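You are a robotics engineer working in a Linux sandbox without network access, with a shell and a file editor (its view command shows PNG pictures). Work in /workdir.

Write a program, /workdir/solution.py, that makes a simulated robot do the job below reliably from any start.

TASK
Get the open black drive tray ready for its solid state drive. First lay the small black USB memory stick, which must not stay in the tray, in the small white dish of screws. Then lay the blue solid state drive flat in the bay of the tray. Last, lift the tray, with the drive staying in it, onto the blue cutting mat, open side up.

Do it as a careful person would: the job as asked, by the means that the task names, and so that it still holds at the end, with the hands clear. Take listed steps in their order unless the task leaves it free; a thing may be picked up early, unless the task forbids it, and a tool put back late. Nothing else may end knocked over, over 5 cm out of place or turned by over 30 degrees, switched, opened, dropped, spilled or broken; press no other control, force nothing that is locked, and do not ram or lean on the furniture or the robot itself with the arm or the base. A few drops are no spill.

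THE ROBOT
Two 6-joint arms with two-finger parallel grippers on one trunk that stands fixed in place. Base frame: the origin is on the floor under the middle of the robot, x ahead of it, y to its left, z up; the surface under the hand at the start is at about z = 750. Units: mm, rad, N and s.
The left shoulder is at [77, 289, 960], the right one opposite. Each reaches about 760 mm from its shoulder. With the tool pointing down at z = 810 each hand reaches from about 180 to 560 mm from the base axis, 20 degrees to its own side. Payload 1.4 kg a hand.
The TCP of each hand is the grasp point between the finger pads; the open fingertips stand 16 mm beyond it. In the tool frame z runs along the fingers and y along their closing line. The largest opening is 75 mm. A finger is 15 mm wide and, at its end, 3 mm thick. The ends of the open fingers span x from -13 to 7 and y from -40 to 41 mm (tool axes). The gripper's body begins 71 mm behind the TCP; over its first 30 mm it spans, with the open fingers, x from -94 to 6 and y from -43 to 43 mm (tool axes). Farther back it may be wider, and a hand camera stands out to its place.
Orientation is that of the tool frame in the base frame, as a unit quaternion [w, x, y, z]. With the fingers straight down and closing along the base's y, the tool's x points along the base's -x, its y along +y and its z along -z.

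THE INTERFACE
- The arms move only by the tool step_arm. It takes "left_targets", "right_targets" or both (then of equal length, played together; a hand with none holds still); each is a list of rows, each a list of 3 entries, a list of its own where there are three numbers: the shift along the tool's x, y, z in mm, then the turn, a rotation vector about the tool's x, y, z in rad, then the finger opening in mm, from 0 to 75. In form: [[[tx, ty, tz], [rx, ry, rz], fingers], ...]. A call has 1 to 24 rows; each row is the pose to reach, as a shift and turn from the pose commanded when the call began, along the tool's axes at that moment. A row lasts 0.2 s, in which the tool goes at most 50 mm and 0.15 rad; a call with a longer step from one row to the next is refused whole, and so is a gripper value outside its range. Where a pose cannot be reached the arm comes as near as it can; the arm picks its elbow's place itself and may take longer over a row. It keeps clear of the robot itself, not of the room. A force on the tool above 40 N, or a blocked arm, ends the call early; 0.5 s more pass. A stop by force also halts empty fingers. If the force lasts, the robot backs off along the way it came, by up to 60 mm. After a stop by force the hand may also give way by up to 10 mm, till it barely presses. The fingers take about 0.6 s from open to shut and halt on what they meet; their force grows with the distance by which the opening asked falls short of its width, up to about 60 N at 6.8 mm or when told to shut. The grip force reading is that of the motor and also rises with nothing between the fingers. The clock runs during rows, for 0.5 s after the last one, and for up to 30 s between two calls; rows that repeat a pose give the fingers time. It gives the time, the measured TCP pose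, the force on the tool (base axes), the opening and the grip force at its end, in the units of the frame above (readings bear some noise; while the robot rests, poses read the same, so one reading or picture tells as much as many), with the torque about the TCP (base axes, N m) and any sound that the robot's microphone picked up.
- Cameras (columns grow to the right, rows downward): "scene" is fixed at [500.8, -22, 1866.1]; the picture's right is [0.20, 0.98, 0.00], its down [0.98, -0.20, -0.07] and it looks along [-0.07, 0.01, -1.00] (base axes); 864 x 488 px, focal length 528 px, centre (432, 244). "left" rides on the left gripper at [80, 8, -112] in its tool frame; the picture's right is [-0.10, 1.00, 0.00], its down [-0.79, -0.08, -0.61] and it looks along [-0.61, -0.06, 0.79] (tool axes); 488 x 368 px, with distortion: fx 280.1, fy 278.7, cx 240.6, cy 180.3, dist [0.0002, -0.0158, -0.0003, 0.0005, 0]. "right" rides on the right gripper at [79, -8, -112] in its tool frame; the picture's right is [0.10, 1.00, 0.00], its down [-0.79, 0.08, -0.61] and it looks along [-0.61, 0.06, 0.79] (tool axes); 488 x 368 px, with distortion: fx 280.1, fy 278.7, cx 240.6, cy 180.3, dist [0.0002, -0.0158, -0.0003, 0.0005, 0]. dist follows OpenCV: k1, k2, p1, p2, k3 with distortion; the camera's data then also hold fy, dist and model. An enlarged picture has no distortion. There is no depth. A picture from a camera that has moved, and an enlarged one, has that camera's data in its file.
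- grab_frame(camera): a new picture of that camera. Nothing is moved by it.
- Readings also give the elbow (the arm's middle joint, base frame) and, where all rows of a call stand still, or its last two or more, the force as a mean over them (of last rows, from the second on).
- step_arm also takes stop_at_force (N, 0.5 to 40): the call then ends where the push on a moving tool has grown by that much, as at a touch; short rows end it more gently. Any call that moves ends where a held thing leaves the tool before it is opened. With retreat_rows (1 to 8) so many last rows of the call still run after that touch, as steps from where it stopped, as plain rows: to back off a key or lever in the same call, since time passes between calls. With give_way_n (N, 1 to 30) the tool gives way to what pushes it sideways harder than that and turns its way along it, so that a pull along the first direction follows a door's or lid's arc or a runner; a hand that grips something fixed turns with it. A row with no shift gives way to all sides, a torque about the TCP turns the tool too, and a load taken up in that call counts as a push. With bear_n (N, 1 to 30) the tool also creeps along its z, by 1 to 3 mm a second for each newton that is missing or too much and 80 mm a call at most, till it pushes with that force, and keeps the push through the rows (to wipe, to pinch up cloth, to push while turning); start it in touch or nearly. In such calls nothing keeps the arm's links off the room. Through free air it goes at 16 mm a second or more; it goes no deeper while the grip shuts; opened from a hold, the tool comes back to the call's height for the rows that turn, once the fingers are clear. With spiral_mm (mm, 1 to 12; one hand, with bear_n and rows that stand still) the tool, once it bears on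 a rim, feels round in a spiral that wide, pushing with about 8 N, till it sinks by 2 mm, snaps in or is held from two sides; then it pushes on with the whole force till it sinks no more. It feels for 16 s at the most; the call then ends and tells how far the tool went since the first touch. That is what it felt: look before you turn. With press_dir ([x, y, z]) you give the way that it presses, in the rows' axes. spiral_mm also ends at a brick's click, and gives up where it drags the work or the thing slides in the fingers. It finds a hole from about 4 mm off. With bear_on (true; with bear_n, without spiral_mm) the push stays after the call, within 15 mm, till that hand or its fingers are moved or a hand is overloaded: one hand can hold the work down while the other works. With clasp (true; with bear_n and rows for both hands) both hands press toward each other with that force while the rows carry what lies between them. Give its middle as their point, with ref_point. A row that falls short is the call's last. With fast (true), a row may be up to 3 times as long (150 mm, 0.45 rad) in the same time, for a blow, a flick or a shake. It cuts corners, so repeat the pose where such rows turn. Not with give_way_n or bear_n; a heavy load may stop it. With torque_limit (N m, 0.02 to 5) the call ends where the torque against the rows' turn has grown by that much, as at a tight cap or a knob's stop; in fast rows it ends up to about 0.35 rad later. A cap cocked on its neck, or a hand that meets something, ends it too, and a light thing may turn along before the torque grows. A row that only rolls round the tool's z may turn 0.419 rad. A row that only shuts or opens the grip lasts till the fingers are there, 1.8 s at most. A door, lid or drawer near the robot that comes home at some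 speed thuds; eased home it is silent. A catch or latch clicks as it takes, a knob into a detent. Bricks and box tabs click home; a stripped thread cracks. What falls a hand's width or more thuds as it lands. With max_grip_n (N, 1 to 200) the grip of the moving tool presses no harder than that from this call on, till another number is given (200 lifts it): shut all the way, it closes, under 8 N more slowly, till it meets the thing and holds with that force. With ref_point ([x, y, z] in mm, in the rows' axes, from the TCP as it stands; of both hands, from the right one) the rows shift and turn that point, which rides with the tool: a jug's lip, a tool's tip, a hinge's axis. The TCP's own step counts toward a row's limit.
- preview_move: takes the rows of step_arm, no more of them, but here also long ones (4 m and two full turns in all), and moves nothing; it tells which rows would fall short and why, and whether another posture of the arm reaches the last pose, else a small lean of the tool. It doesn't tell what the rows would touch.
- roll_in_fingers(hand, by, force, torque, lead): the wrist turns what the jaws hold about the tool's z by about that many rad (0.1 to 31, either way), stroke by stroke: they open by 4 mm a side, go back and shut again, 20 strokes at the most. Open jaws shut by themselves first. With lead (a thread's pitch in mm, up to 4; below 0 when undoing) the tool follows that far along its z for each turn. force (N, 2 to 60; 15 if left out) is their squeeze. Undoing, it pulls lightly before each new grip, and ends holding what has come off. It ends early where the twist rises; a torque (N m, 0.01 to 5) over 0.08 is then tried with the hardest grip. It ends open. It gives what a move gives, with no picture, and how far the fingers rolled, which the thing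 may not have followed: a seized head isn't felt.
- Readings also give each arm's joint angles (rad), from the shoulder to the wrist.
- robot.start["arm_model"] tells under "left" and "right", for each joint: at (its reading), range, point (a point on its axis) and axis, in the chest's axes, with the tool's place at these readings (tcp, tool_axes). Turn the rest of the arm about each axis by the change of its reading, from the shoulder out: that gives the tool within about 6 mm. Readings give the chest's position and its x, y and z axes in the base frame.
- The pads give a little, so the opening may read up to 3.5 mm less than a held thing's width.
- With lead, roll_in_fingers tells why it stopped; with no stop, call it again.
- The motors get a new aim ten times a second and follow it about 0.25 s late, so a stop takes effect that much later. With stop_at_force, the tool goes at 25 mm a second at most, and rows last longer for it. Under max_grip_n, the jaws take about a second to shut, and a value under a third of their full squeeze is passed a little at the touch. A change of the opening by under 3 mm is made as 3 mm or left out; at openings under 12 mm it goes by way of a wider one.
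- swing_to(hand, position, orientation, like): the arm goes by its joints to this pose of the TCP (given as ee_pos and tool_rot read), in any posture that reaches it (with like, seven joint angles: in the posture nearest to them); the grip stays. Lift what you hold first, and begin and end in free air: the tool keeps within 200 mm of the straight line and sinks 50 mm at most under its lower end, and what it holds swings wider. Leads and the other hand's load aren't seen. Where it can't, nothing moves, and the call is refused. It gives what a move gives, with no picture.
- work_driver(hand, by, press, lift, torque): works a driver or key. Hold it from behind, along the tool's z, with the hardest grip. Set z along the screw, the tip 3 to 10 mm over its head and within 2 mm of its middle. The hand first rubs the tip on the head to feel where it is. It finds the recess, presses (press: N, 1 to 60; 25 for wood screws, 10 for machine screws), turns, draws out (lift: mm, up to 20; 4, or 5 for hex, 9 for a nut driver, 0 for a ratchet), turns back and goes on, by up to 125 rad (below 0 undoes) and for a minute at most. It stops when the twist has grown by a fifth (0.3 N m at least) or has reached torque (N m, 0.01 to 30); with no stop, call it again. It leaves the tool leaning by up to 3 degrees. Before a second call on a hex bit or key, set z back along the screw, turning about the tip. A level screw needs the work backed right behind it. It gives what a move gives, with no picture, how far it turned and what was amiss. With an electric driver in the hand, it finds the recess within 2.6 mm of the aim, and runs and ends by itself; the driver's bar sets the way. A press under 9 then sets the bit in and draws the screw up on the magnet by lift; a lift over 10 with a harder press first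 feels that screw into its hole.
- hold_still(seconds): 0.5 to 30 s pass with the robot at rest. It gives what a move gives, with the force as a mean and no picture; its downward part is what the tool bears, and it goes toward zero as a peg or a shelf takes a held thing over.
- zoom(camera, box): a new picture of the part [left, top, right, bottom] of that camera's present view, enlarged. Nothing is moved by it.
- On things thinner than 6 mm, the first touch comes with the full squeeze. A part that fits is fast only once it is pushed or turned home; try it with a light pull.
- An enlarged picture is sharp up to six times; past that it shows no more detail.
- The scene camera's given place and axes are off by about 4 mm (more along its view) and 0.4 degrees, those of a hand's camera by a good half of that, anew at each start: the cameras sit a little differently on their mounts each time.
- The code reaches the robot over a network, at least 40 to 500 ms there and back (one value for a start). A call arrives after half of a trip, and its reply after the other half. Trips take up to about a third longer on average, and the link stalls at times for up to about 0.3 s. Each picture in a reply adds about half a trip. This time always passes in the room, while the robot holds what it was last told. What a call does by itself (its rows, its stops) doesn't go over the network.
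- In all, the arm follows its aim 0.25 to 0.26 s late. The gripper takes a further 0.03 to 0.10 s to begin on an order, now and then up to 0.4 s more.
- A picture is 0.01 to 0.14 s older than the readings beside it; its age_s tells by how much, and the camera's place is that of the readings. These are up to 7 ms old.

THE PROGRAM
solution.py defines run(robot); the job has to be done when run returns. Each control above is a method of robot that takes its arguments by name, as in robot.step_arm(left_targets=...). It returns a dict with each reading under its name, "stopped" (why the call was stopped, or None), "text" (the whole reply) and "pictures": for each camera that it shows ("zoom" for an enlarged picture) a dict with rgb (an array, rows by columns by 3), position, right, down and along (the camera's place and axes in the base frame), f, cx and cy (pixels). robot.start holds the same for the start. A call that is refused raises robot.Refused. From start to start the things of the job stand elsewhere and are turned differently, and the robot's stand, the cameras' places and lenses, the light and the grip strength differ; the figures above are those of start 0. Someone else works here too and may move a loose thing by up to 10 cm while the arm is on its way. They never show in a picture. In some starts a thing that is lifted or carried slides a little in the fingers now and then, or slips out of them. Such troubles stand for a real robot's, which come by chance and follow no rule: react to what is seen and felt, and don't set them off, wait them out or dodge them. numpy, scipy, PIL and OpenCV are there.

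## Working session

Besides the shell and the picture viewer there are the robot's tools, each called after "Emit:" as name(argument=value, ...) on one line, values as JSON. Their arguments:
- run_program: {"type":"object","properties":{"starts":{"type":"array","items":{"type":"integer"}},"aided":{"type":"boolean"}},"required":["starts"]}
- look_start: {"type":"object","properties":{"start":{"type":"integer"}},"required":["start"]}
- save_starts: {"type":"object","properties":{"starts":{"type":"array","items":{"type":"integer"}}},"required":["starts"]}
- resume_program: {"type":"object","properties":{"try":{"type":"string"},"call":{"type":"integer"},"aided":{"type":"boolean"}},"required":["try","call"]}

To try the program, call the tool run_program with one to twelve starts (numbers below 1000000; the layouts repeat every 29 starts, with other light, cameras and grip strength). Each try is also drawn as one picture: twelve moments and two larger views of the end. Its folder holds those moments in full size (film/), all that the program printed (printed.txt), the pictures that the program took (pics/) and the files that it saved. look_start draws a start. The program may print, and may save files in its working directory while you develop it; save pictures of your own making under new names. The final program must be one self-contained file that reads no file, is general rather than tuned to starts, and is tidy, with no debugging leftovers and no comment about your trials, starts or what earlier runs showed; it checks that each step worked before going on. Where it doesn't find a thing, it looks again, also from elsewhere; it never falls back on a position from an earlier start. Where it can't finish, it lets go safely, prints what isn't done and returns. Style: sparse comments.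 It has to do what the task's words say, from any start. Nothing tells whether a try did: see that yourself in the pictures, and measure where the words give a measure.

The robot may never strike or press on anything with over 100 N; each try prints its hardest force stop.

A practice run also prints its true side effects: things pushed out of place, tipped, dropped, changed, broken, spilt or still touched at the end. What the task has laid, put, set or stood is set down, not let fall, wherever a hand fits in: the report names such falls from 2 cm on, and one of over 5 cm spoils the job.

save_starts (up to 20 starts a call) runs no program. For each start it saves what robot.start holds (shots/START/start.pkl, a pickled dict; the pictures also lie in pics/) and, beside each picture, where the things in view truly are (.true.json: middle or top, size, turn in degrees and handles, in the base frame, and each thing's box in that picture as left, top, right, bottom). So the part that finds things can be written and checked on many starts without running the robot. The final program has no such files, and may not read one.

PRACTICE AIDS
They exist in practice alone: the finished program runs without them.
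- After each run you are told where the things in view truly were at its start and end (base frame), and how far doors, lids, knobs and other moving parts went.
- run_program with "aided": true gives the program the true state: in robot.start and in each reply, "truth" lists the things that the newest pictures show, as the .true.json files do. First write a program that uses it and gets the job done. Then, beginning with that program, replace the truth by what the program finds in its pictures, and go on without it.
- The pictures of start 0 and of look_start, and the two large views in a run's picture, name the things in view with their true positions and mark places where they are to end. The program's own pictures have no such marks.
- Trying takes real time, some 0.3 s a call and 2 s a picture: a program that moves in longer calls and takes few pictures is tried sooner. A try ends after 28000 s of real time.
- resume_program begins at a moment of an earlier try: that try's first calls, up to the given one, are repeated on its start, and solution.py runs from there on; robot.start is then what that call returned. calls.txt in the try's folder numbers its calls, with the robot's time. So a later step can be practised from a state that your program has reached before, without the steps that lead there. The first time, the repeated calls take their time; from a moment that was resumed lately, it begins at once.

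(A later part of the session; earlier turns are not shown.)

```bash
cd /workdir; mkdir -p dev; python3 - <<'E'
import pickle, numpy as np, cv2
for g in range(4):
    ims=[]
    for i in range(g*8,g*8+8):
        s=pickle.load(open(f'shots/{i}/start.pkl','rb'))
        im=s['pictures']['scene']['rgb'][:,:,::-1].copy()
        cv2.putText(im,str(i),(10,30),0,1,(0,255,255),2)
        ims.append(im)
    cv2.imwrite(f'dev/m{g}.png',np.vstack([np.hstack(ims[k:k+2]) for k in range(0,8,2)]))
for i in range(32):
    s=pickle.load(open(f'shots/{i}/start.pkl','rb'))
    p=s['pictures']['scene']
    print(i,p['position'],p['along'],p['right'],p['f'],p['rgb'].shape,s['left_ee_pos'],s['right_ee_pos'],s['chest position'],s['pictures']['left']['f'])
E
```

```text
0 [ 500.8  -22.  1866.1] [-0.068   0.014  -0.9976] [0.2024 0.9793 0.    ] 527.7 (488, 864, 3) [312.1, 116.4, 978.3] [322.6, -90.9, 965.0] [0.0, 0.1, 960.1] 280.1
1 [ 203.3   13.5 1844.6] [ 0.141   0.0378 -0.9893] [ 0.2592 -0.9658  0.    ] 518.1 (488, 864, 3) [390.8, 298.2, 937.8] [327.2, -70.0, 938.1] [0.2, -0.0, 960.2] 280.1
2 [ 621.1 -304.5 1798.7] [-0.1806  0.2431 -0.953 ] [0.8027 0.5963 0.    ] 422.4 (488, 864, 3) [299.5, 149.9, 1017.2] [311.7, -119.9, 992.2] [0.1, -0.1, 960.1] 280.1
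3 [ 756.6   64.8 1779.2] [-0.3188 -0.0191 -0.9476] [-0.0599  0.9982  0.    ] 559.8 (488, 864, 3) [362.7, 151.9, 938.4] [254.7, -100.4, 1010.8] [-0.1, -0.0, 959.8] 280.1
4 [ 275.6 -246.6 2174.8] [ 0.0573  0.1308 -0.9898] [ 0.916  -0.4012  0.    ] 670.4 (488, 864, 3) [323.5, 89.3, 959.4] [328.4, -214.1, 938.2] [0.1, -0.2, 960.0] 280.1
5 [ 405.3 -375.2 2157.2] [-0.0293  0.2495 -0.9679] [0.9932 0.1167 0.    ] 670.4 (488, 864, 3) [265.7, 60.9, 962.0] [322.0, -228.7, 937.9] [0.2, -0.1, 959.9] 280.1
6 [ 727.9   58.9 1788.7] [-0.3543 -0.0579 -0.9333] [-0.1612  0.9869  0.    ] 501.2 (488, 864, 3) [363.5, 160.2, 940.7] [359.3, -160.1, 937.8] [-0.1, 0.1, 960.1] 280.1
7 [ 532.5  -59.3 1851.5] [-0.1802  0.0268 -0.9833] [0.1472 0.9891 0.    ] 423.8 (488, 864, 3) [322.6, 87.1, 939.6] [290.9, -161.5, 1001.8] [0.0, 0.0, 959.9] 280.1
8 [ 615.8  107.5 1826.6] [-0.166  -0.2107 -0.9634] [-0.7855  0.6189  0.    ] 620.3 (488, 864, 3) [342.4, 199.4, 972.9] [321.7, -90.5, 968.6] [0.0, 0.2, 960.0] 280.1
9 [ 152.7  182.6 1849.8] [ 0.1121 -0.1246 -0.9859] [-0.7434 -0.6688  0.    ] 423.1 (488, 864, 3) [309.5, 128.3, 982.9] [306.1, -131.4, 995.3] [0.1, 0.0, 960.0] 280.1
10 [ 428.9 -389.  1733.3] [-0.0735  0.3571 -0.9312] [0.9795 0.2015 0.    ] 537.1 (488, 864, 3) [262.0, 73.0, 1002.4] [345.6, -273.1, 937.9] [0.1, 0.0, 960.0] 280.1
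11 [ 832.2  294.5 2120.1] [-0.3241 -0.2527 -0.9116] [-0.6149  0.7886  0.    ] 670.4 (488, 864, 3) [287.8, 167.8, 1018.5] [270.1, -44.9, 994.3] [-0.0, 0.1, 959.9] 280.1
12 [ 242.3   17.6 1845.7] [ 0.0981  0.0464 -0.9941] [ 0.4279 -0.9038  0.    ] 407.8 (488, 864, 3) [314.7, 236.9, 978.2] [318.1, -99.3, 938.0] [-0.1, 0.0, 960.0] 280.1
13 [ 785.1   11.7 1787.1] [-0.3281 -0.0072 -0.9446] [-0.022   0.9998  0.    ] 483.5 (488, 864, 3) [338.2, 206.6, 967.5] [271.3, -38.2, 938.5] [0.0, -0.2, 960.1] 280.1
14 [ 708.6   65.3 2185.5] [-0.2368 -0.0086 -0.9715] [-0.0364  0.9993  0.    ] 659.9 (488, 864, 3) [293.6, 157.2, 978.8] [268.3, -54.5, 979.1] [-0.0, -0.1, 960.1] 280.1
15 [ 831.   -66.2 1750.7] [-0.3937 -0.0327 -0.9187] [-0.0828  0.9966  0.    ] 474.5 (488, 864, 3) [268.6, 49.2, 985.3] [313.0, -239.7, 1007.6] [-0.1, 0.1, 959.9] 280.1
16 [ 552.7 -248.5 1788.7] [-0.1871  0.169  -0.9677] [0.6701 0.7422 0.    ] 433.4 (488, 864, 3) [266.6, 55.6, 968.4] [321.0, -228.3, 998.2] [0.0, -0.1, 960.0] 280.1
17 [ 781.6 -263.3 2092.6] [-0.2812  0.1429 -0.949 ] [0.4531 0.8915 0.    ] 616.9 (488, 864, 3) [355.1, 168.0, 938.6] [370.8, -137.6, 939.0] [0.0, 0.2, 960.2] 280.1
18 [ 738.1 -150.9 1761.4] [-0.3086  0.0916 -0.9468] [0.2844 0.9587 0.    ] 440.1 (488, 864, 3) [258.1, 85.0, 1006.2] [298.8, -151.4, 974.2] [-0.2, -0.2, 959.9] 280.1
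19 [ 616.8  -29.7 1799.4] [-0.2296  0.0055 -0.9733] [0.0241 0.9997 0.    ] 451.0 (488, 864, 3) [331.0, 216.6, 937.9] [319.1, -98.1, 938.0] [0.1, -0.0, 960.0] 280.1
20 [ 432.7  139.8 1819.5] [-0.0585 -0.1841 -0.9812] [-0.9531  0.3026  0.    ] 635.3 (488, 864, 3) [319.3, 96.1, 938.7] [285.7, -170.8, 1021.9] [0.1, 0.1, 959.9] 280.1
21 [ 155.2  -62.9 1814.6] [ 0.16    0.0907 -0.9829] [ 0.4933 -0.8699  0.    ] 485.1 (488, 864, 3) [297.8, 150.5, 977.5] [319.6, -91.8, 938.5] [-0.1, -0.1, 960.1] 280.1
22 [ 331.3 -247.1 2190.6] [ 0.0121  0.122  -0.9925] [ 0.9951 -0.0984  0.    ] 670.4 (488, 864, 3) [326.6, 65.5, 939.1] [280.2, -180.4, 1005.3] [0.1, 0.0, 960.1] 280.1
23 [ 432.8   76.7 2211.2] [-0.1175 -0.1413 -0.983 ] [-0.7689  0.6394  0.    ] 670.4 (488, 864, 3) [325.5, 72.3, 939.0] [348.4, -235.8, 1005.3] [-0.1, -0.0, 959.8] 280.1
24 [ 572.   -98.6 1830.7] [-0.1672  0.0279 -0.9855] [0.1645 0.9864 0.    ] 427.8 (488, 864, 3) [285.4, 172.6, 991.5] [261.0, -75.9, 999.1] [0.1, -0.0, 959.9] 280.1
25 [ 433.8  285.2 1795. ] [-0.1416 -0.3417 -0.9291] [-0.9238  0.3829  0.    ] 636.6 (488, 864, 3) [269.1, 39.1, 938.9] [344.9, -281.2, 937.8] [-0.1, -0.0, 960.0] 280.1
26 [  62.7   18.6 2162.1] [ 0.1947 -0.0684 -0.9785] [-0.3314 -0.9435  0.    ] 623.1 (488, 864, 3) [326.9, 79.0, 938.3] [320.4, -229.6, 961.0] [-0.0, 0.0, 960.1] 280.1
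27 [ 177.7 -331.5 2136.5] [ 0.1304  0.2286 -0.9648] [ 0.8687 -0.4954  0.    ] 670.4 (488, 864, 3) [298.7, 148.7, 1015.8] [313.7, -108.4, 938.6] [0.1, -0.1, 959.9] 280.1
28 [ 614.3 -228.5 1787.5] [-0.2164  0.1711 -0.9612] [0.6203 0.7844 0.    ] 429.4 (488, 864, 3) [300.5, 145.8, 1021.5] [358.8, -164.2, 938.4] [0.1, 0.0, 960.0] 280.1
29 [ 554.9   41.5 1859.8] [-0.1715 -0.0095 -0.9851] [-0.0554  0.9985  0.    ] 515.0 (488, 864, 3) [285.9, 172.0, 990.7] [262.6, -73.0, 992.9] [-0.1, -0.1, 960.0] 280.1
30 [ 585.6  201.1 1841.9] [-0.1788 -0.2408 -0.954 ] [-0.8029  0.5961  0.    ] 640.7 (488, 864, 3) [320.8, 231.0, 1005.0] [272.6, -21.3, 976.4] [0.1, -0.0, 960.1] 280.1
31 [ 865.1  392.  1673.8] [-0.4197 -0.4241 -0.8025] [-0.7108  0.7034  0.    ] 670.4 (488, 864, 3) [343.6, 195.6, 938.0] [321.5, -90.0, 938.1] [0.1, 0.1, 960.1] 280.1
```

View /workdir/dev/m0.png

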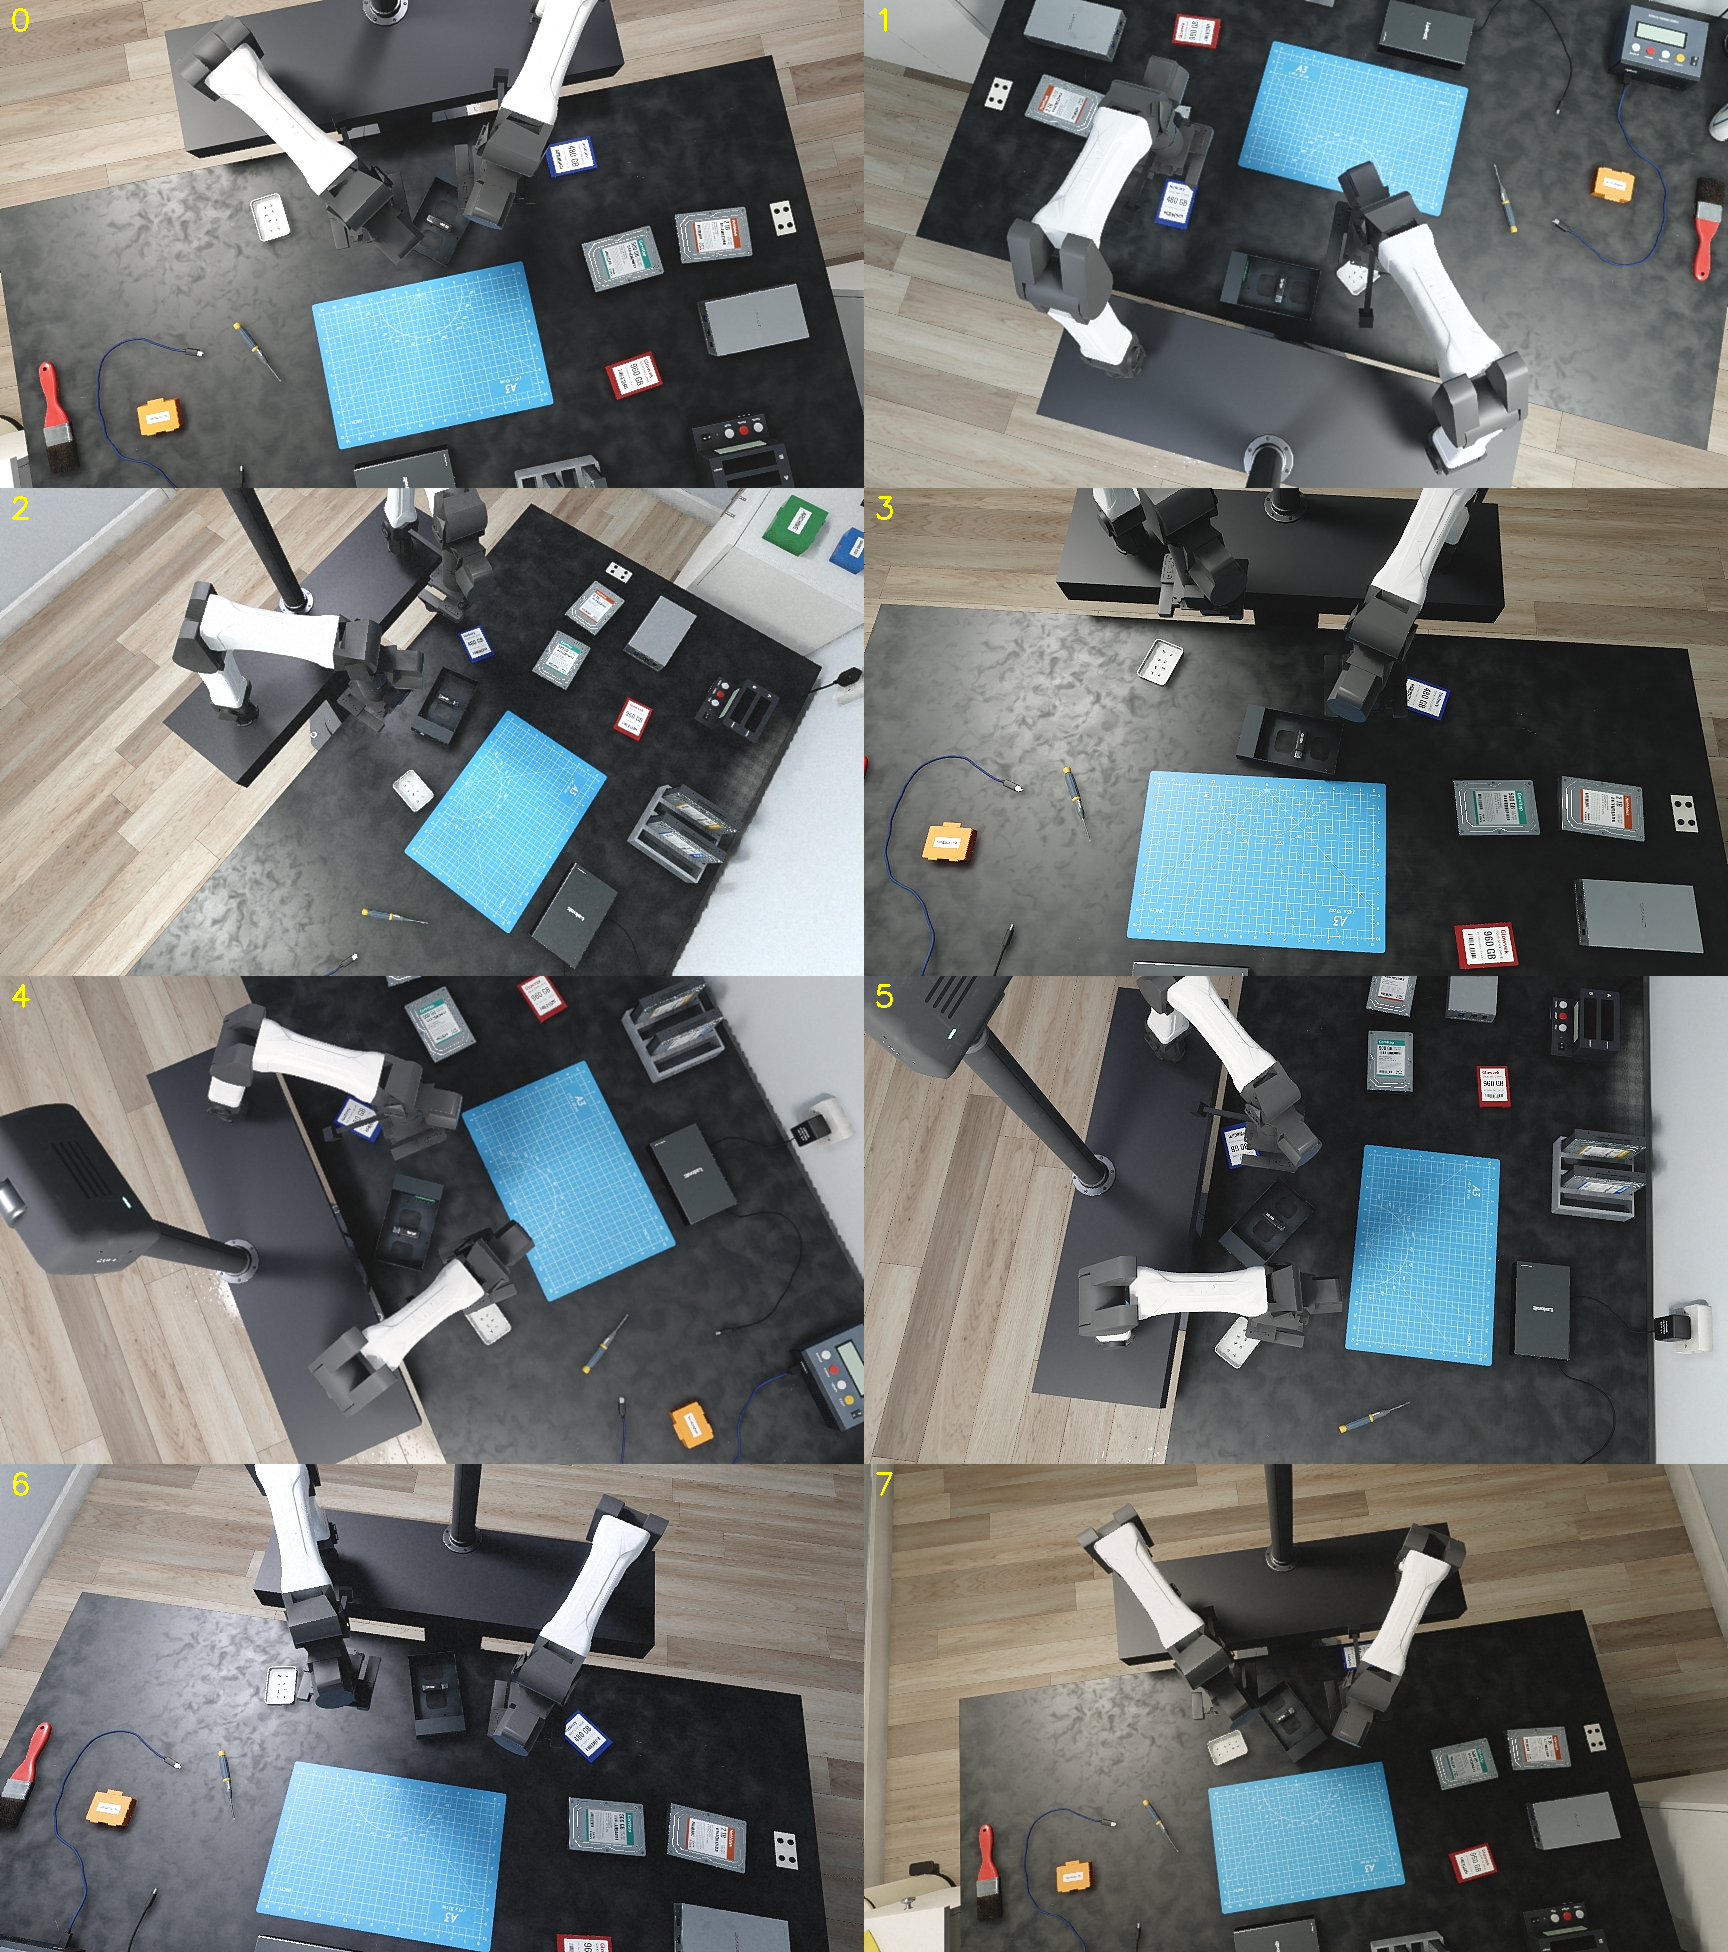

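```bash
cd /workdir; python3 - <<'E'
import pickle, numpy as np, cv2
ims=[]
for i in range(1,13):
    s=pickle.load(open(f'shots/{i}/start.pkl','rb'))
    im=s['pictures']['left' if i%2 else 'right']['rgb'][:,:,::-1].copy()
    cv2.putText(im,str(i),(10,30),0,1,(0,255,255),2)
    ims.append(im)
cv2.imwrite(f'dev/h.png',np.vstack([np.hstack(ims[k:k+3]) for k in range(0,12,3)]))
E
```

```text
(no output)
```

View /workdir/dev/h.png

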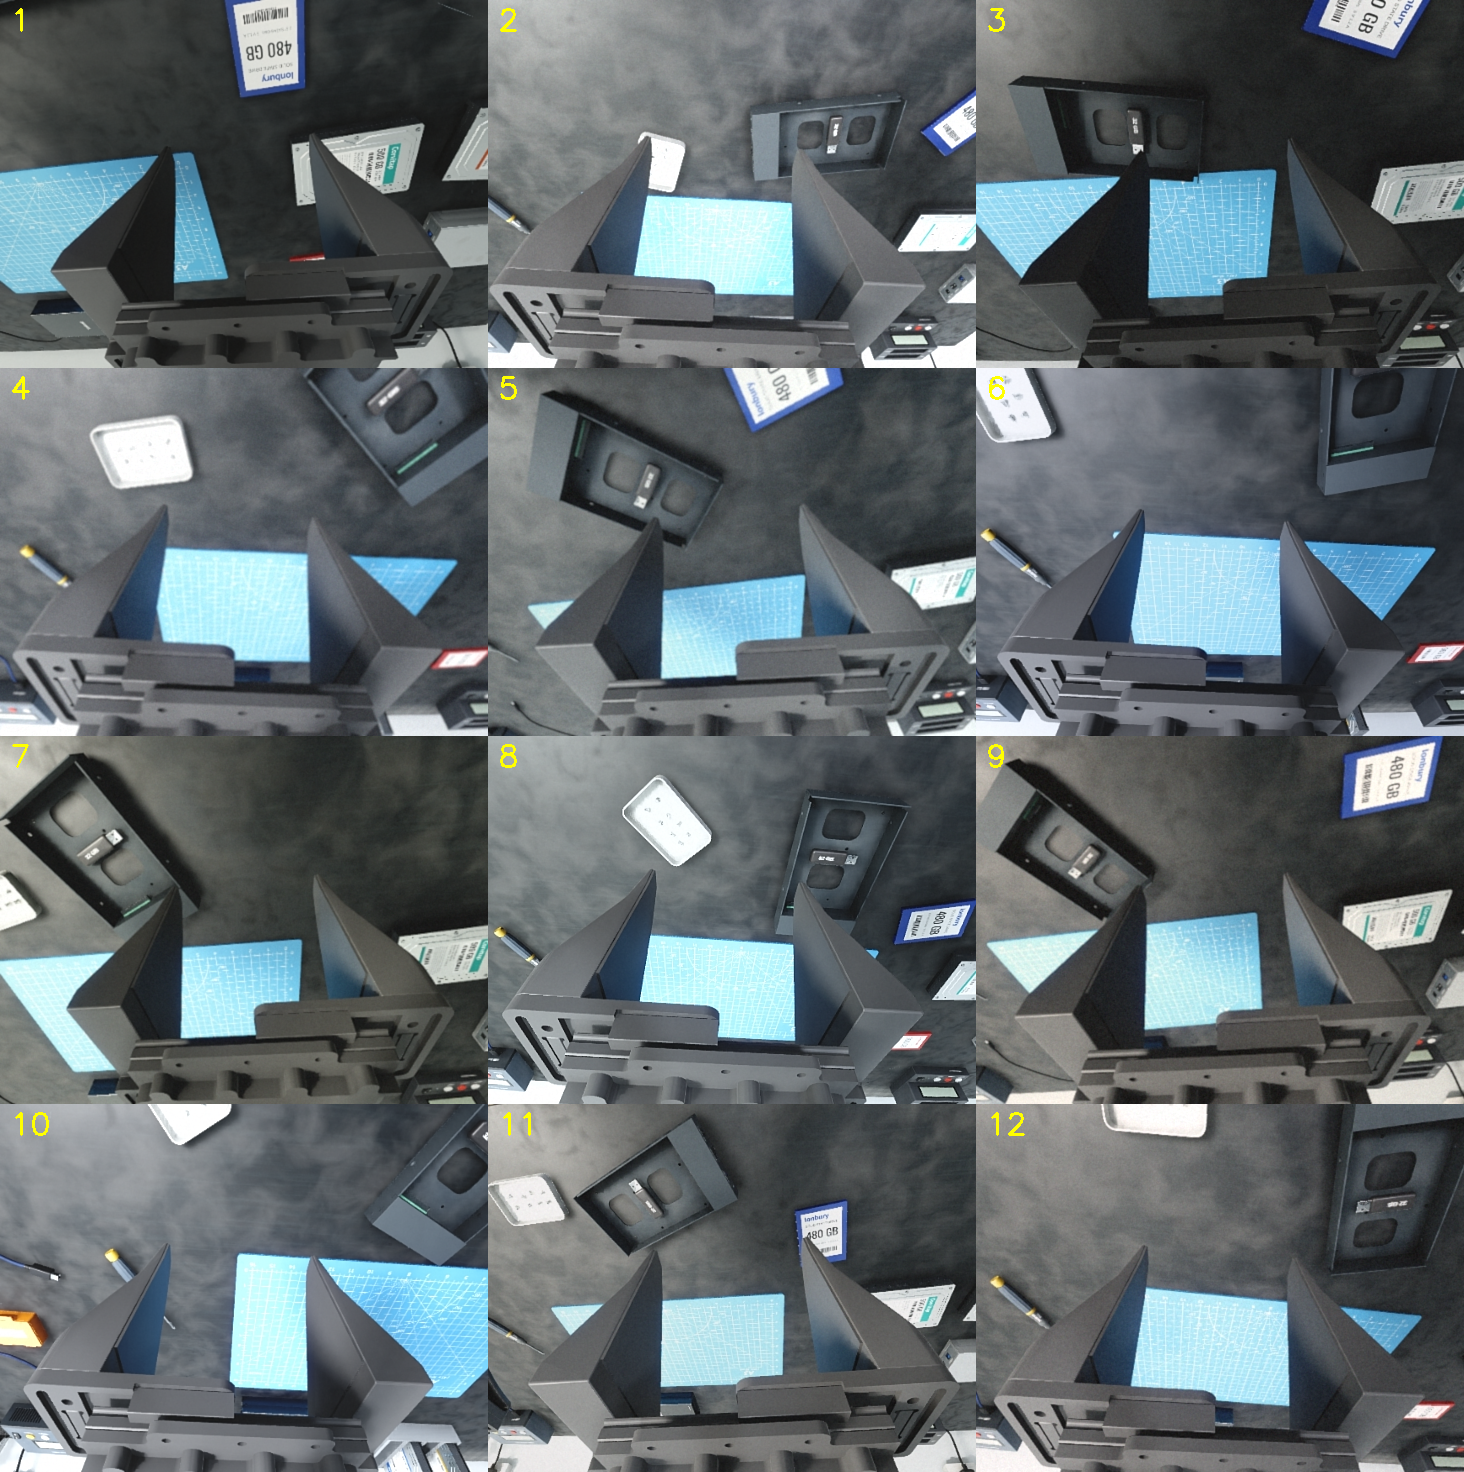

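```bash
cd /workdir; cat > dev/kin.py <<'E'
import numpy as np
from scipy.spatial.transform import Rotation as Rot

def rotv(v):
    return Rot.from_rotvec(v).as_matrix()
def logm(R):
    return Rot.from_matrix(R).as_rotvec()
def pose(R, p):
    T = np.eye(4); T[:3, :3] = R; T[:3, 3] = p
    return T
def quat_pose(p, q):
    return pose(Rot.from_quat([q[1], q[2], q[3], q[0]]).as_matrix(), p)
def inv(T):
    return pose(T[:3, :3].T, -T[:3, :3].T @ T[:3, 3])
def down(yaw, pitch=0.0):
    return rotv([0, 0, yaw]) @ np.diag([-1.0, 1, -1]) @ rotv([0, -pitch, 0])

class Chain:
    def __init__(self, model, chest):
        use = [i for i, a in enumerate(model['axis']) if np.linalg.norm(a) > 0.5]
        self.use = use
        self.q0 = np.array(model['at'])[use]
        self.lim = np.array(model['range'])[use]
        self.pt = np.array(model['point'])[use] + chest
        ax = np.array(model['axis'])[use]
        self.ax = ax / np.linalg.norm(ax, axis=1)[:, None]
        u, _, vt = np.linalg.svd(np.array(model['tool_axes']).T)
        self.T0 = pose(u @ vt, np.array(model['tcp']) + chest)
    def fk(self, q):
        T = np.eye(4); pts = []; axs = []
        for p, a, d in zip(self.pt, self.ax, q - self.q0):
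            pts.append(T[:3, :3] @ p + T[:3, 3]); axs.append(T[:3, :3] @ a)
            R = rotv(a * d)
            T = T @ pose(R, p - R @ p)
        return T @ self.T0, np.array(pts), np.array(axs)
    def ik(self, T, q):
        q = q.copy()
        for _ in range(40):
            F, pts, axs = self.fk(q)
            e = np.r_[T[:3, 3] - F[:3, 3], 200 * logm(T[:3, :3] @ F[:3, :3].T)]
            if np.linalg.norm(e) < 0.05: break
            J = np.vstack([np.cross(axs, F[:3, 3] - pts).T, 200 * axs.T])
            dq = np.linalg.solve(J.T @ J + 25 * np.eye(6), J.T @ e)
            q = np.clip(q + dq * min(1, 0.5 / np.abs(dq).max()), self.lim[:, 0], self.lim[:, 1])
        return q, np.linalg.norm(e)
E
python3 - <<'E'
import sys; sys.path.insert(0,'/workdir/dev')
from kin import *
import pickle
np.set_printoptions(precision=3,suppress=True,linewidth=160)
s=pickle.load(open('/workdir/shots/0/start.pkl','rb'))
for h in('left','right'):
    c=Chain(s['arm_model'][h],np.array(s['chest position']))
    for i in (1,2,5,9):
        s2=pickle.load(open(f'/workdir/shots/{i}/start.pkl','rb'))
        q=np.array(s2[h+'_joint angles'])[c.use]
        print(h,c.fk(q)[0][:3,3],s2[h+'_ee_pos'])
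    F,pts,axs=c.fk(np.array([0,0,1.57,0,1.57,0]))
    print(F);print(pts);print(axs)
c=Chain(s['arm_model']['left'],np.array(s['chest position']))
print(down(0,0.5))
for pitch in (0,15,30,45,-15):
  for yaw in (-120,-90,-60,-30,0,30,60,90):
    row=''
    for r in range(100,760,20):
        b=np.radians(-30)
        T=pose(down(b+np.radians(yaw),np.radians(pitch)),[60+r*np.cos(b),300+r*np.sin(b),770])
        q,e=c.ik(T,c.q0)
        row+='#' if e<1 else '.'
    print(pitch,yaw,row)
E
```

```text
left [390.373 298.744 937.453] [390.8, 298.2, 937.8]
left [ 298.967  149.921 1017.544] [299.5, 149.9, 1017.2]
left [265.584  61.414 961.799] [265.7, 60.9, 962.0]
left [309.259 128.521 982.929] [309.5, 128.3, 982.9]
[[   0.001    0.001    1.     565.257]
 [   0.       1.      -0.001  299.969]
 [  -1.       0.       0.001 1240.399]
 [   0.       0.       0.       1.   ]]
[[  60.     300.1    919.2  ]
 [  79.981  300.068  960.1  ]
 [  80.014  300.116 1224.072]
 [ 324.926  300.062 1284.24 ]
 [ 398.894  300.104 1323.878]
 [ 434.23   300.098 1284.333]]
[[ 0.     0.    -1.   ]
 [-0.     1.     0.   ]
 [-0.     1.     0.   ]
 [-0.     1.     0.   ]
 [-0.001 -0.     1.   ]
 [-1.     0.001 -0.001]]
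right [326.672 -69.601 937.794] [327.2, -70.0, 938.1]
right [ 311.552 -119.497  992.591] [311.7, -119.9, 992.2]
right [ 321.676 -228.136  938.025] [322.0, -228.7, 937.9]
right [ 306.35  -131.2    995.661] [306.1, -131.4, 995.3]
[[   0.001   -0.001    1.     565.257]
 [   0.       1.       0.001 -299.752]
 [  -1.       0.       0.001 1240.416]
 [   0.       0.       0.       1.   ]]
[[  60.    -299.9    919.2  ]
 [  79.998 -299.919  960.1  ]
 [  80.024 -299.839 1224.059]
 [ 324.984 -299.873 1284.24 ]
 [ 398.936 -299.939 1323.809]
 [ 434.29  -299.894 1284.328]]
[[ 0.     0.     1.   ]
 [-0.     1.     0.   ]
 [-0.     1.    -0.   ]
 [-0.     1.    -0.   ]
 [ 0.001  0.    -1.   ]
 [ 1.     0.001  0.001]]
[[-0.878  0.     0.479]
 [ 0.     1.     0.   ]
 [-0.479  0.    -0.878]]
0 -120 .######################..........
0 -90 ######################...........
0 -60 #####################............
0 -30 ####################.............
0 0 ####################.............
0 30 ####################.............
0 60 #####################............
0 90 ######################...........
15 -120 .................................
15 -90 ######################...........
15 -60 #######################..........
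15 -30 .######################..........
15 0 .######################..........
15 30 .######################..........
15 60 #######################..........
15 90 ######################...........
30 -120 .................................
30 -90 ######################...........
30 -60 .#######################.........
30 -30 ...#######################.......
30 0 ....######################.......
30 30 ...#######################.......
30 60 .#######################.........
30 90 ######################...........
45 -120 .................................
45 -90 .......##############............
45 -60 .#########################.......
45 -30 ......######################.....
45 0 ........#####################....
45 30 ......######################.....
45 60 .#########################.......
45 90 .......##############............
-15 -120 #########################........
-15 -90 ######################...........
-15 -60 ###################..............
-15 -30 #################................
-15 0 #################................
-15 30 #################................
-15 60 ###################..............
-15 90 ######################...........
```

```bash
cd /workdir; cat dev/kin.py > solution.py; cat >> solution.py <<'E'

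import pickle
np.set_printoptions(precision=2, suppress=True, linewidth=160)
def run(robot):
    s = robot.start
    cmd = {h: quat_pose(s[h+'_ee_pos'], s[h+'_tool_rot']) for h in ('left','right')}
    grip = {'left':75,'right':75}
    log = []
    def rec(tag, r):
        log.append((tag, r)); return r
    def rows(h, T, g, n):
        D = inv(cmd[h]) @ T
        v = logm(D[:3,:3])
        return [[(D[:3,3]*k/n).tolist(), (v*k/n).tolist(), g] for k in range(1,n+1)]
    def go(tag, g=None, **goals):
        n = 1
        for h,T in goals.items():
            D = inv(cmd[h]) @ T
            n = max(n, int(np.ceil(max(np.linalg.norm(D[:3,3])/40, np.linalg.norm(logm(D[:3,:3]))/0.14))))
        for h in goals:
            if g is not None: grip[h]=g
        kw = {h+'_targets': rows(h,T,grip[h],n) for h,T in goals.items()}
        r = robot.step_arm(**kw)
        for h,T in goals.items():
            cmd[h] = T
            M = quat_pose(r[h+'_ee_pos'], r[h+'_tool_rot'])
            print(tag, h, 'err', M[:3,3]-T[:3,3], np.degrees(logm(M[:3,:3]@T[:3,:3].T)), r['stopped'], r[h+'_ft_force'], list(r['pictures']), r['time'])
        return rec(tag, r)
    tr = {t['name']: t for t in s['truth']} if isinstance(s['truth'], list) else s['truth']
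    print(s['truth'])
    r = robot.preview_move(left_targets=[[[0,0,0],[0,0,0],75],[[-600,0,0],[0,0,0],75]])
    print(r)
    r = go('park', left=pose(down(0.9),[230,500,980]), right=pose(down(-0.9),[230,-500,980]))
    print(r['text']); print([k for k in r])
    r = rec('scene', robot.grab_frame(camera='scene')); print(r['text'])
    p = r['pictures']['scene']
    def proj(p, X):
        d = np.array(X)-p['position']
        return p['cx']+p['f']*d@p['right']/(d@p['along']), p['cy']+p['f']*d@p['down']/(d@p['along'])
    for nm,w in (('enclosure tray',72),('solid state drive',72),('screw dish',72)):
        u,v = proj(p, tr[nm]['centre'])
        z = rec('z'+nm, robot.zoom(camera='scene', box=[int(u-w),int(v-w),int(u+w),int(v+w)]))
        print(z['text'], {k:(x.shape if k=='rgb' else x) for k,x in z['pictures']['zoom'].items()})
    t = tr['enclosure tray']; c = np.array(t['centre']); yaw = np.radians(t['yaw']); yaw = (yaw+np.pi/2)%np.pi-np.pi/2
    for k,(dz,dy) in enumerate(((130,0),(80,0),(130,np.pi/2 if yaw<-0.7 else -np.pi/2))):
        go('tray%d'%k, left=pose(down(yaw+dy), c+[0,0,dz]))
        z = rec('ztray%d'%k, robot.zoom(camera='left', box=[100,0,388,216]))
        print(z['text'], {k:(x.shape if k=='rgb' else x) for k,x in z['pictures']['zoom'].items()})
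    t = tr['solid state drive']; c = np.array(t['centre']); yaw = np.radians(t['yaw']); yaw = (yaw+np.pi/2)%np.pi-np.pi/2
    for k,dz in enumerate((130,70,35)):
        go('ssd%d'%k, left=pose(down(yaw), c+[0,0,dz]))
        z = rec('zssd%d'%k, robot.zoom(camera='left', box=[100,0,388,216]))
    go('up', left=pose(down(yaw), c+[0,0,150]), g=0)
    r = rec('still', robot.hold_still(seconds=1)); print(r['text'])
    rec('shut', robot.grab_frame(camera='left'))
    t = tr['screw dish']; c = np.array(t['centre']); yaw = np.radians(t['yaw']); yaw = (yaw+np.pi/2)%np.pi-np.pi/2
    for k,dz in enumerate((130,60)):
        go('dish%d'%k, right=pose(down(yaw), c+[0,0,dz]))
        z = rec('zdish%d'%k, robot.zoom(camera='right', box=[100,0,388,216]))
    pickle.dump(log, open('log.pkl','wb'))
E
```

```text
(no output)
```

Emit:
run_program(starts=[0], aided=true)

```text
start 0: the program ran to its end; ended at 22 s after 25 calls; force stops 0; side effects: none; picture: runs/003_start0/film.png
truly, at the start (base frame, mm): usb stick middle [388.0, 21.0, 759.0], turned -129.0 degrees; white screw dish top [304.0, -323.0, 751.0], turned -174.0 degrees; solid state drive middle [303.0, 321.0, 753.0], turned -89.0 degrees; black enclosure tray bay top [385.0, 24.0, 755.0], turned 141.0 degrees; enclosure tray middle [372.0, 34.0, 766.0], turned 141.0 degrees; blue cutting mat top [650.0, -50.0, 753.0], turned -90.0 degrees; black enclosure power switch middle [293.0, 87.0, 767.0], turned to -12.0 degrees (shut -12.0, open 12.0); drive screw middle [330.0, -312.0, 754.0], turned -65.0 degrees; drive screw middle [309.0, -314.0, 755.0], turned -136.0 degrees; drive screw middle [291.0, -318.0, 754.0], turned 81.0 degrees; drive screw middle [277.0, -319.0, 754.0],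 turned -38.0 degrees; screw dish middle [304.0, -323.0, 756.0], turned -174.0 degrees; drive screw middle [310.0, -327.0, 754.0], turned 28.0 degrees; drive screw middle [331.0, -329.0, 755.0], turned -147.0 degrees; drive screw middle [297.0, -333.0, 754.0], turned 39.0 degrees; drive screw middle [280.0, -333.0, 755.0], turned -86.0 degrees
truly, at the end (base frame, mm): usb stick middle [388.0, 21.0, 759.0], turned -129.0 degrees; white screw dish top [304.0, -323.0, 751.0], turned -174.0 degrees; solid state drive middle [303.0, 321.0, 753.0], turned -89.0 degrees; black enclosure tray bay top [385.0, 24.0, 755.0], turned 141.0 degrees; enclosure tray middle [372.0, 34.0, 766.0], turned 141.0 degrees; blue cutting mat top [650.0, -50.0, 753.0], turned -90.0 degrees; drive screw middle [310.0, -327.0, 754.0], turned 28.0 degrees; drive screw middle [309.0, -314.0, 755.0], turned -136.0 degrees; screw dish middle [304.0, -323.0, 756.0], turned -174.0 degrees; drive screw middle [297.0, -333.0, 754.0], turned 39.0 degrees; drive screw middle [291.0, -318.0, 754.0], turned 81.0 degrees; drive screw middle [331.0, -329.0, 755.0], turned -147.0 degrees; drive screw middle [330.0, -312.0, 754.0], turned -65.0 degrees; drive screw middle [280.0, -333.0, 755.0], turned -86.0 degrees; drive screw middle [277.0, -319.0, 754.0], turned -38.0 degrees; screwdriver middle [574.0, -398.0, 757.0], turned -153.0 degrees
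truly, parts that move: black enclosure power switch turns from -12 (shut) to 12 (open) degrees: -12 at the start, -12 to -12 on the way, -12 at the end
down': array([ 0.98, -0.2 , -0.07]), 'along': array([-0.07,  0.01, -1.  ]), 'f': 1788.3, 'cx': 970.8, 'cy': 332.1, 'age_s': 0.075, 'rgb': (488, 864, 3)}
tray0 left err [ 0.7 -2.2  3.9] [-0.37 -0.36  0.21] None [-3.1, 3.9, 0.0] [] 7.0
1.68 times; it has an f, cx and cy of its own {'position': array([ 315.4,   87.9, 1011.1]), 'right': array([0.7 , 0.71, 0.  ]), 'down': array([ 0.56, -0.55,  0.62]), 'along': array([ 0.44, -0.43, -0.79]), 'f': 471.4, 'cx': 238.4, 'cy': 309.4, 'age_s': 0.027, 'rgb': (372, 488, 3)}
tray1 left err [ 2.1 -2.2  5.6] [-0.37 -0.36  0.21] None [0.9, -0.4, 2.6] [] 8.1
1.68 times; it has an f, cx and cy of its own {'position': array([316.9,  88.2, 962.8]), 'right': array([ 0.7 ,  0.71, -0.  ]), 'down': array([ 0.56, -0.55,  0.62]), 'along': array([ 0.44, -0.43, -0.79]), 'f': 471.4, 'cx': 238.4, 'cy': 309.4, 'age_s': 0.036, 'rgb': (372, 488, 3)}
tray2 left err [ 1.   0.3 -3.6] [0.21 0.35 0.59] None [5.1, -4.8, 0.4] [] 11.2
1.68 times; it has an f, cx and cy of its own {'position': array([ 429.3,   90.5, 1004.2]), 'right': array([ 0.72, -0.7 , -0.01]), 'down': array([-0.55, -0.57,  0.61]), 'along': array([-0.43, -0.43, -0.79]), 'f': 471.4, 'cx': 238.4, 'cy': 309.4, 'age_s': 0.039, 'rgb': (372, 488, 3)}
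ssd0 left err [-0.3  0.9 -0.1] [0.48 0.17 0.13] None [4.3, -0.2, 1.0] [] 13.6
ssd1 left err [1.7 0.7 3.9] [ 0.41 -0.73  0.13] None [0.3, -0.3, 1.5] [] 14.7
ssd2 left err [0.7 1.  4.8] [ 0.41 -0.73  0.13] None [-0.1, -0.5, 2.6] [] 15.6
up left err [-0.9  0.  -2.9] [ 0.4   0.89 -0.03] None [0.7, 0.1, -3.0] [] 16.9
time: 18.5
left_ee_pos: [302.2, 321.3, 900.2]
left_tool_rot: [-0.009, 0.701, 0.713, -0.003]
left_ft_force: [0.4, -0.6, -1.3]
left_mean force: [0.04, 0.34, -2.43]
left_moment: [0.0, -0.05, -0.02]
left_finger_gap: 0.0
left_finger_force: 40.9
left_joint angles: [0.098, -0.038, 0.0, 2.187, 1.009, 1.576, -1.456]
left_elbow: [70.1, 298.9, 1224.1]
right_ee_pos: [228.4, -501.9, 981.9]
right_tool_rot: [0.003, 0.437, 0.9, -0.005]
right_ft_force: [-1.5, 1.9, -1.3]
right_mean force: [-1.6, 2.4, -1.49]
right_moment: [-0.03, 0.01, -0.05]
right_finger_gap: 75.1
right_finger_force: 0.1
right_joint angles: [-0.876, 0.122, 0.0, 1.688, 1.321, 1.578, 0.028]
right_elbow: [93.1, -340.1, 1222.1]
chest position: [0.0, 0.1, 960.1]
chest axes: [[1.0, 0.0, 0.0], [0.0, 1.0, 0.0], [0.0, 0.0, 1.0]]
dish0 right err [-1.6 -1.7  2.4] [ 0.02 -0.46 -0.5 ] None [-1.9, -0.2, 1.8] [] 20.9
dish1 right err [ 2.9 -3.   3.8] [ 0.16 -0.91 -0.27] None [0.2, 0.4, 2.7] [] 22.1
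```

```bash
cd /workdir; ls -R runs/003_start0 | head -70; head -c 7000 runs/003_start0/printed.txt | tail -c 4600; cat runs/003_start0/calls.txt | cut -c1-200
```

```text
runs/003_start0:
calls.txt
film
film.png
log.pkl
pics
printed.txt
solution.py

runs/003_start0/film:
00_0s.png
01_0s.png
02_3s.png
03_3s.png
04_8s.png
05_8s.png
06_14s.png
07_14s.png
08_19s.png
09_19s.png
10_22s.png
11_22s.png

runs/003_start0/pics:
000_left.json
000_left.png
000_right.json
000_right.png
000_scene.json
000_scene.png
003_scene.json
003_scene.png
004_zoom.json
004_zoom.png
005_zoom.json
005_zoom.png
006_zoom.json
006_zoom.png
008_zoom.json
008_zoom.png
011_zoom.json
011_zoom.png
013_zoom.json
013_zoom.png
016_zoom.json
016_zoom.png
018_zoom.json
018_zoom.png
020_zoom.json
020_zoom.png
023_left.json
023_left.png
026_zoom.json
026_zoom.png
028_zoom.json
028_zoom.png
se from here)', 'left hand would fall short': 'row 2 (row 2: joint 4 at its end (1 is at the shoulder); short by 500.0 mm and 0.0 rad; no clear posture reaches the last pose from here)', 'truth': [{'name': 'usb stick', 'centre': [388.0, 21.0, 759.0], 'size': [58.0, 18.0, 9.0], 'yaw': -129.0, 'tilt': 0, 'foot_top_z': [755.0, 764.0]}, {'name': 'white screw dish', 'top': [304.0, -323.0, 751.0], 'size': [86.0, 60.0], 'yaw': -174.0}, {'name': 'solid state drive', 'centre': [303.0, 321.0, 753.0], 'size': [100.0, 70.0, 7.0], 'yaw': -89.0, 'tilt': 0, 'foot_top_z': [750.0, 757.0]}, {'name': 'black enclosure tray bay', 'top': [385.0, 24.0, 755.0], 'size': [153.0, 102.0], 'yaw': 141.0}, {'name': 'enclosure tray', 'centre': [372.0, 34.0, 766.0], 'size': [189.0, 106.0, 31.0], 'yaw': 141.0, 'tilt': 0, 'foot_top_z': [750.0, 781.0]}, {'name': 'blue cutting mat', 'top': [650.0, -50.0, 753.0], 'size': [420.0, 270.0], 'yaw': -90.0}, {'name': 'black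 enclosure power switch', 'centre': [293.0, 87.0, 767.0], 'handles': [[292.0, 89.0, 767.0]], 'moves': 'turns', 'axis': [0.0, 0.0, 1.0], 'pivot': [294.0, 87.0, 767.0], 'now': -12.0, 'shut_open': [-12.0, 12.0]}, {'name': 'drive screw', 'centre': [330.0, -312.0, 754.0], 'size': [6.0, 6.0, 6.0], 'yaw': -65.0, 'tilt': 77, 'foot_top_z': [749.0, 758.0]}, {'name': 'drive screw', 'centre': [309.0, -314.0, 755.0], 'size': [6.0, 6.0, 6.0], 'yaw': -136.0, 'tilt': 180, 'foot_top_z': [752.0, 758.0]}, {'name': 'drive screw', 'centre': [291.0, -318.0, 754.0], 'size': [6.0, 6.0, 6.0], 'yaw': 81.0, 'tilt': 77, 'foot_top_z': [749.0, 758.0]}, {'name': 'drive screw', 'centre': [277.0, -319.0, 754.0], 'size': [6.0, 6.0, 6.0], 'yaw': -38.0, 'tilt': 77, 'foot_top_z': [749.0, 758.0]}, {'name': 'screw dish', 'centre': [304.0, -323.0, 756.0], 'size': [90.0, 64.0, 13.0], 'yaw': -174.0, 'tilt': 0, 'foot_top_z': [750.0, 763.0]}, {'name': 'drive screw', 'centre': [310.0, -327.0, 754.0], 'size': [6.0, 6.0, 6.0], 'yaw': 28.0, 'tilt': 77, 'foot_top_z': [749.0, 758.0]}, {'name': 'drive screw', 'centre': [331.0, -329.0, 755.0], 'size': [6.0, 6.0, 6.0], 'yaw': -147.0, 'tilt': 180, 'foot_top_z': [752.0, 758.0]}, {'name': 'drive screw', 'centre': [297.0, -333.0, 754.0], 'size': [6.0, 6.0, 6.0], 'yaw': 39.0, 'tilt': 77, 'foot_top_z': [749.0, 758.0]}, {'name': 'drive screw', 'centre': [280.0, -333.0, 755.0], 'size': [6.0, 6.0, 6.0], 'yaw': -86.0, 'tilt': 180, 'foot_top_z': [752.0, 758.0]}], 'pictures': {}}
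park left err [-1.2 -0.8 -0.1] [0.16 0.2  0.13] None [-4.3, -5.4, -3.5] [] 2.9
park right err [-2.1 -1.2  1.4] [-0.62  0.04 -0.23] None [-3.8, 5.8, -2.7] [] 2.9
time: 2.9
left_ee_pos: [228.8, 499.2, 979.9]
left_tool_rot: [-0.001, -0.436, 0.9, 0.002]
left_ft_force: [-4.3, -5.4, -3.5]
left_moment: [0.08, -0.02, 0.02]
left_finger_gap: 75.1
left_finger_force: 0.0
left_joint angles: [-0.871, 0.124, 0.0, 1.693, 1.325, 1.574, 0.031]
left_elbow: [93.7, 339.8, 1221.9]
right_ee_pos: [227.9, -501.2, 981.4]
right_tool_rot: [0.002, 0.437, 0.9, -0.005]
right_ft_force: [-3.8, 5.8, -2.7]
right_moment: [-0.07, 0.01, -0.04]
right_finger_gap: 75.1
right_finger_force: 0.1
right_joint angles: [-0.874, 0.12, 0.0, 1.691, 1.321, 1.578, 0.028]
right_elbow: [93.1, -340.1, 1222.1]
left joints allow a turn about the tool's z of: [2.094, -2.094]
right joints allow a turn about the tool's z of: [2.094, -2.094]
chest position: [0.0, 0.1, 960.1]
chest axes: [[1.0, 0.0, 0.0], [0.0, 1.0, 0.0], [0.0, 0.0, 1.0]]
['stopped', 'text', 'time', 'left_ee_pos', 'left_tool_rot', 'left_ft_force', 'left_moment', 'left_finger_gap', 'left_finger_force', 'left_joint angles', 'left_elbow', 'right_ee_pos', 'right_tool_rot', 'right_ft_force', 'right_moment', 'right_finger_gap', 'right_finger_force', 'right_joint angles', 'right_elbow', "left joints allow a turn about the tool's z of", "right joints allow a turn about the tool's z of", 'chest position', 'chest axes', 'truth', 'pictures']
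taken
3.39 times; it has an f, cx and cy of its own {'position': array([ 500.8,  -22. , 1866.1]), 'right': array([0.2 , 0.98, 0.  ]), 'down': array([ 0.98, -0.2 , -0.07]), 'along': array([-0.07,  0.01, -1.  ]), 'f': 1788.3, 'cx': 387.9, 'cy': 342.3, 'age_s': 0.068, 'rgb': (488, 864, 3)}
3.39 times; it has an f, cx and cy of its own {'position': array([ 500.8,  -22. , 1866.1]), 'right': array([0.2 , 0.98, 0.  ]), 'down': array([ 0.98, -0.2 , -0.07]), 'along': array([-0.07,  0.01, -1.  ]), 'f': 1788.3, 'cx': -35.7, 'cy': 538.8, 'age_s': 0.115, 'rgb': (488, 864, 3)}
3.39 times; it has an f, cx and cy of its own {'position': array([ 500.8,  -22. , 1866.1]), 'right': array([0.2 , 0.98, 0.  ]), 'down': 1 0.1 s preview_move
2 2.9 s step_arm
3 3.0 s grab_frame
4 3.1 s zoom
5 3.3 s zoom
6 3.5 s zoom
7 7.0 s step_arm
8 7.0 s zoom
9 8.1 s step_arm
10 8.2 s zoom
11 11.2 s step_arm
12 11.3 s zoom
13 13.6 s step_arm
14 13.6 s zoom
15 14.7 s step_arm
16 14.8 s zoom
17 15.6 s step_arm
18 15.7 s zoom
19 16.9 s step_arm
20 18.5 s hold_still
21 18.6 s grab_frame
22 20.9 s step_arm
23 21.0 s zoom
24 22.1 s step_arm
25 22.1 s zoom
```

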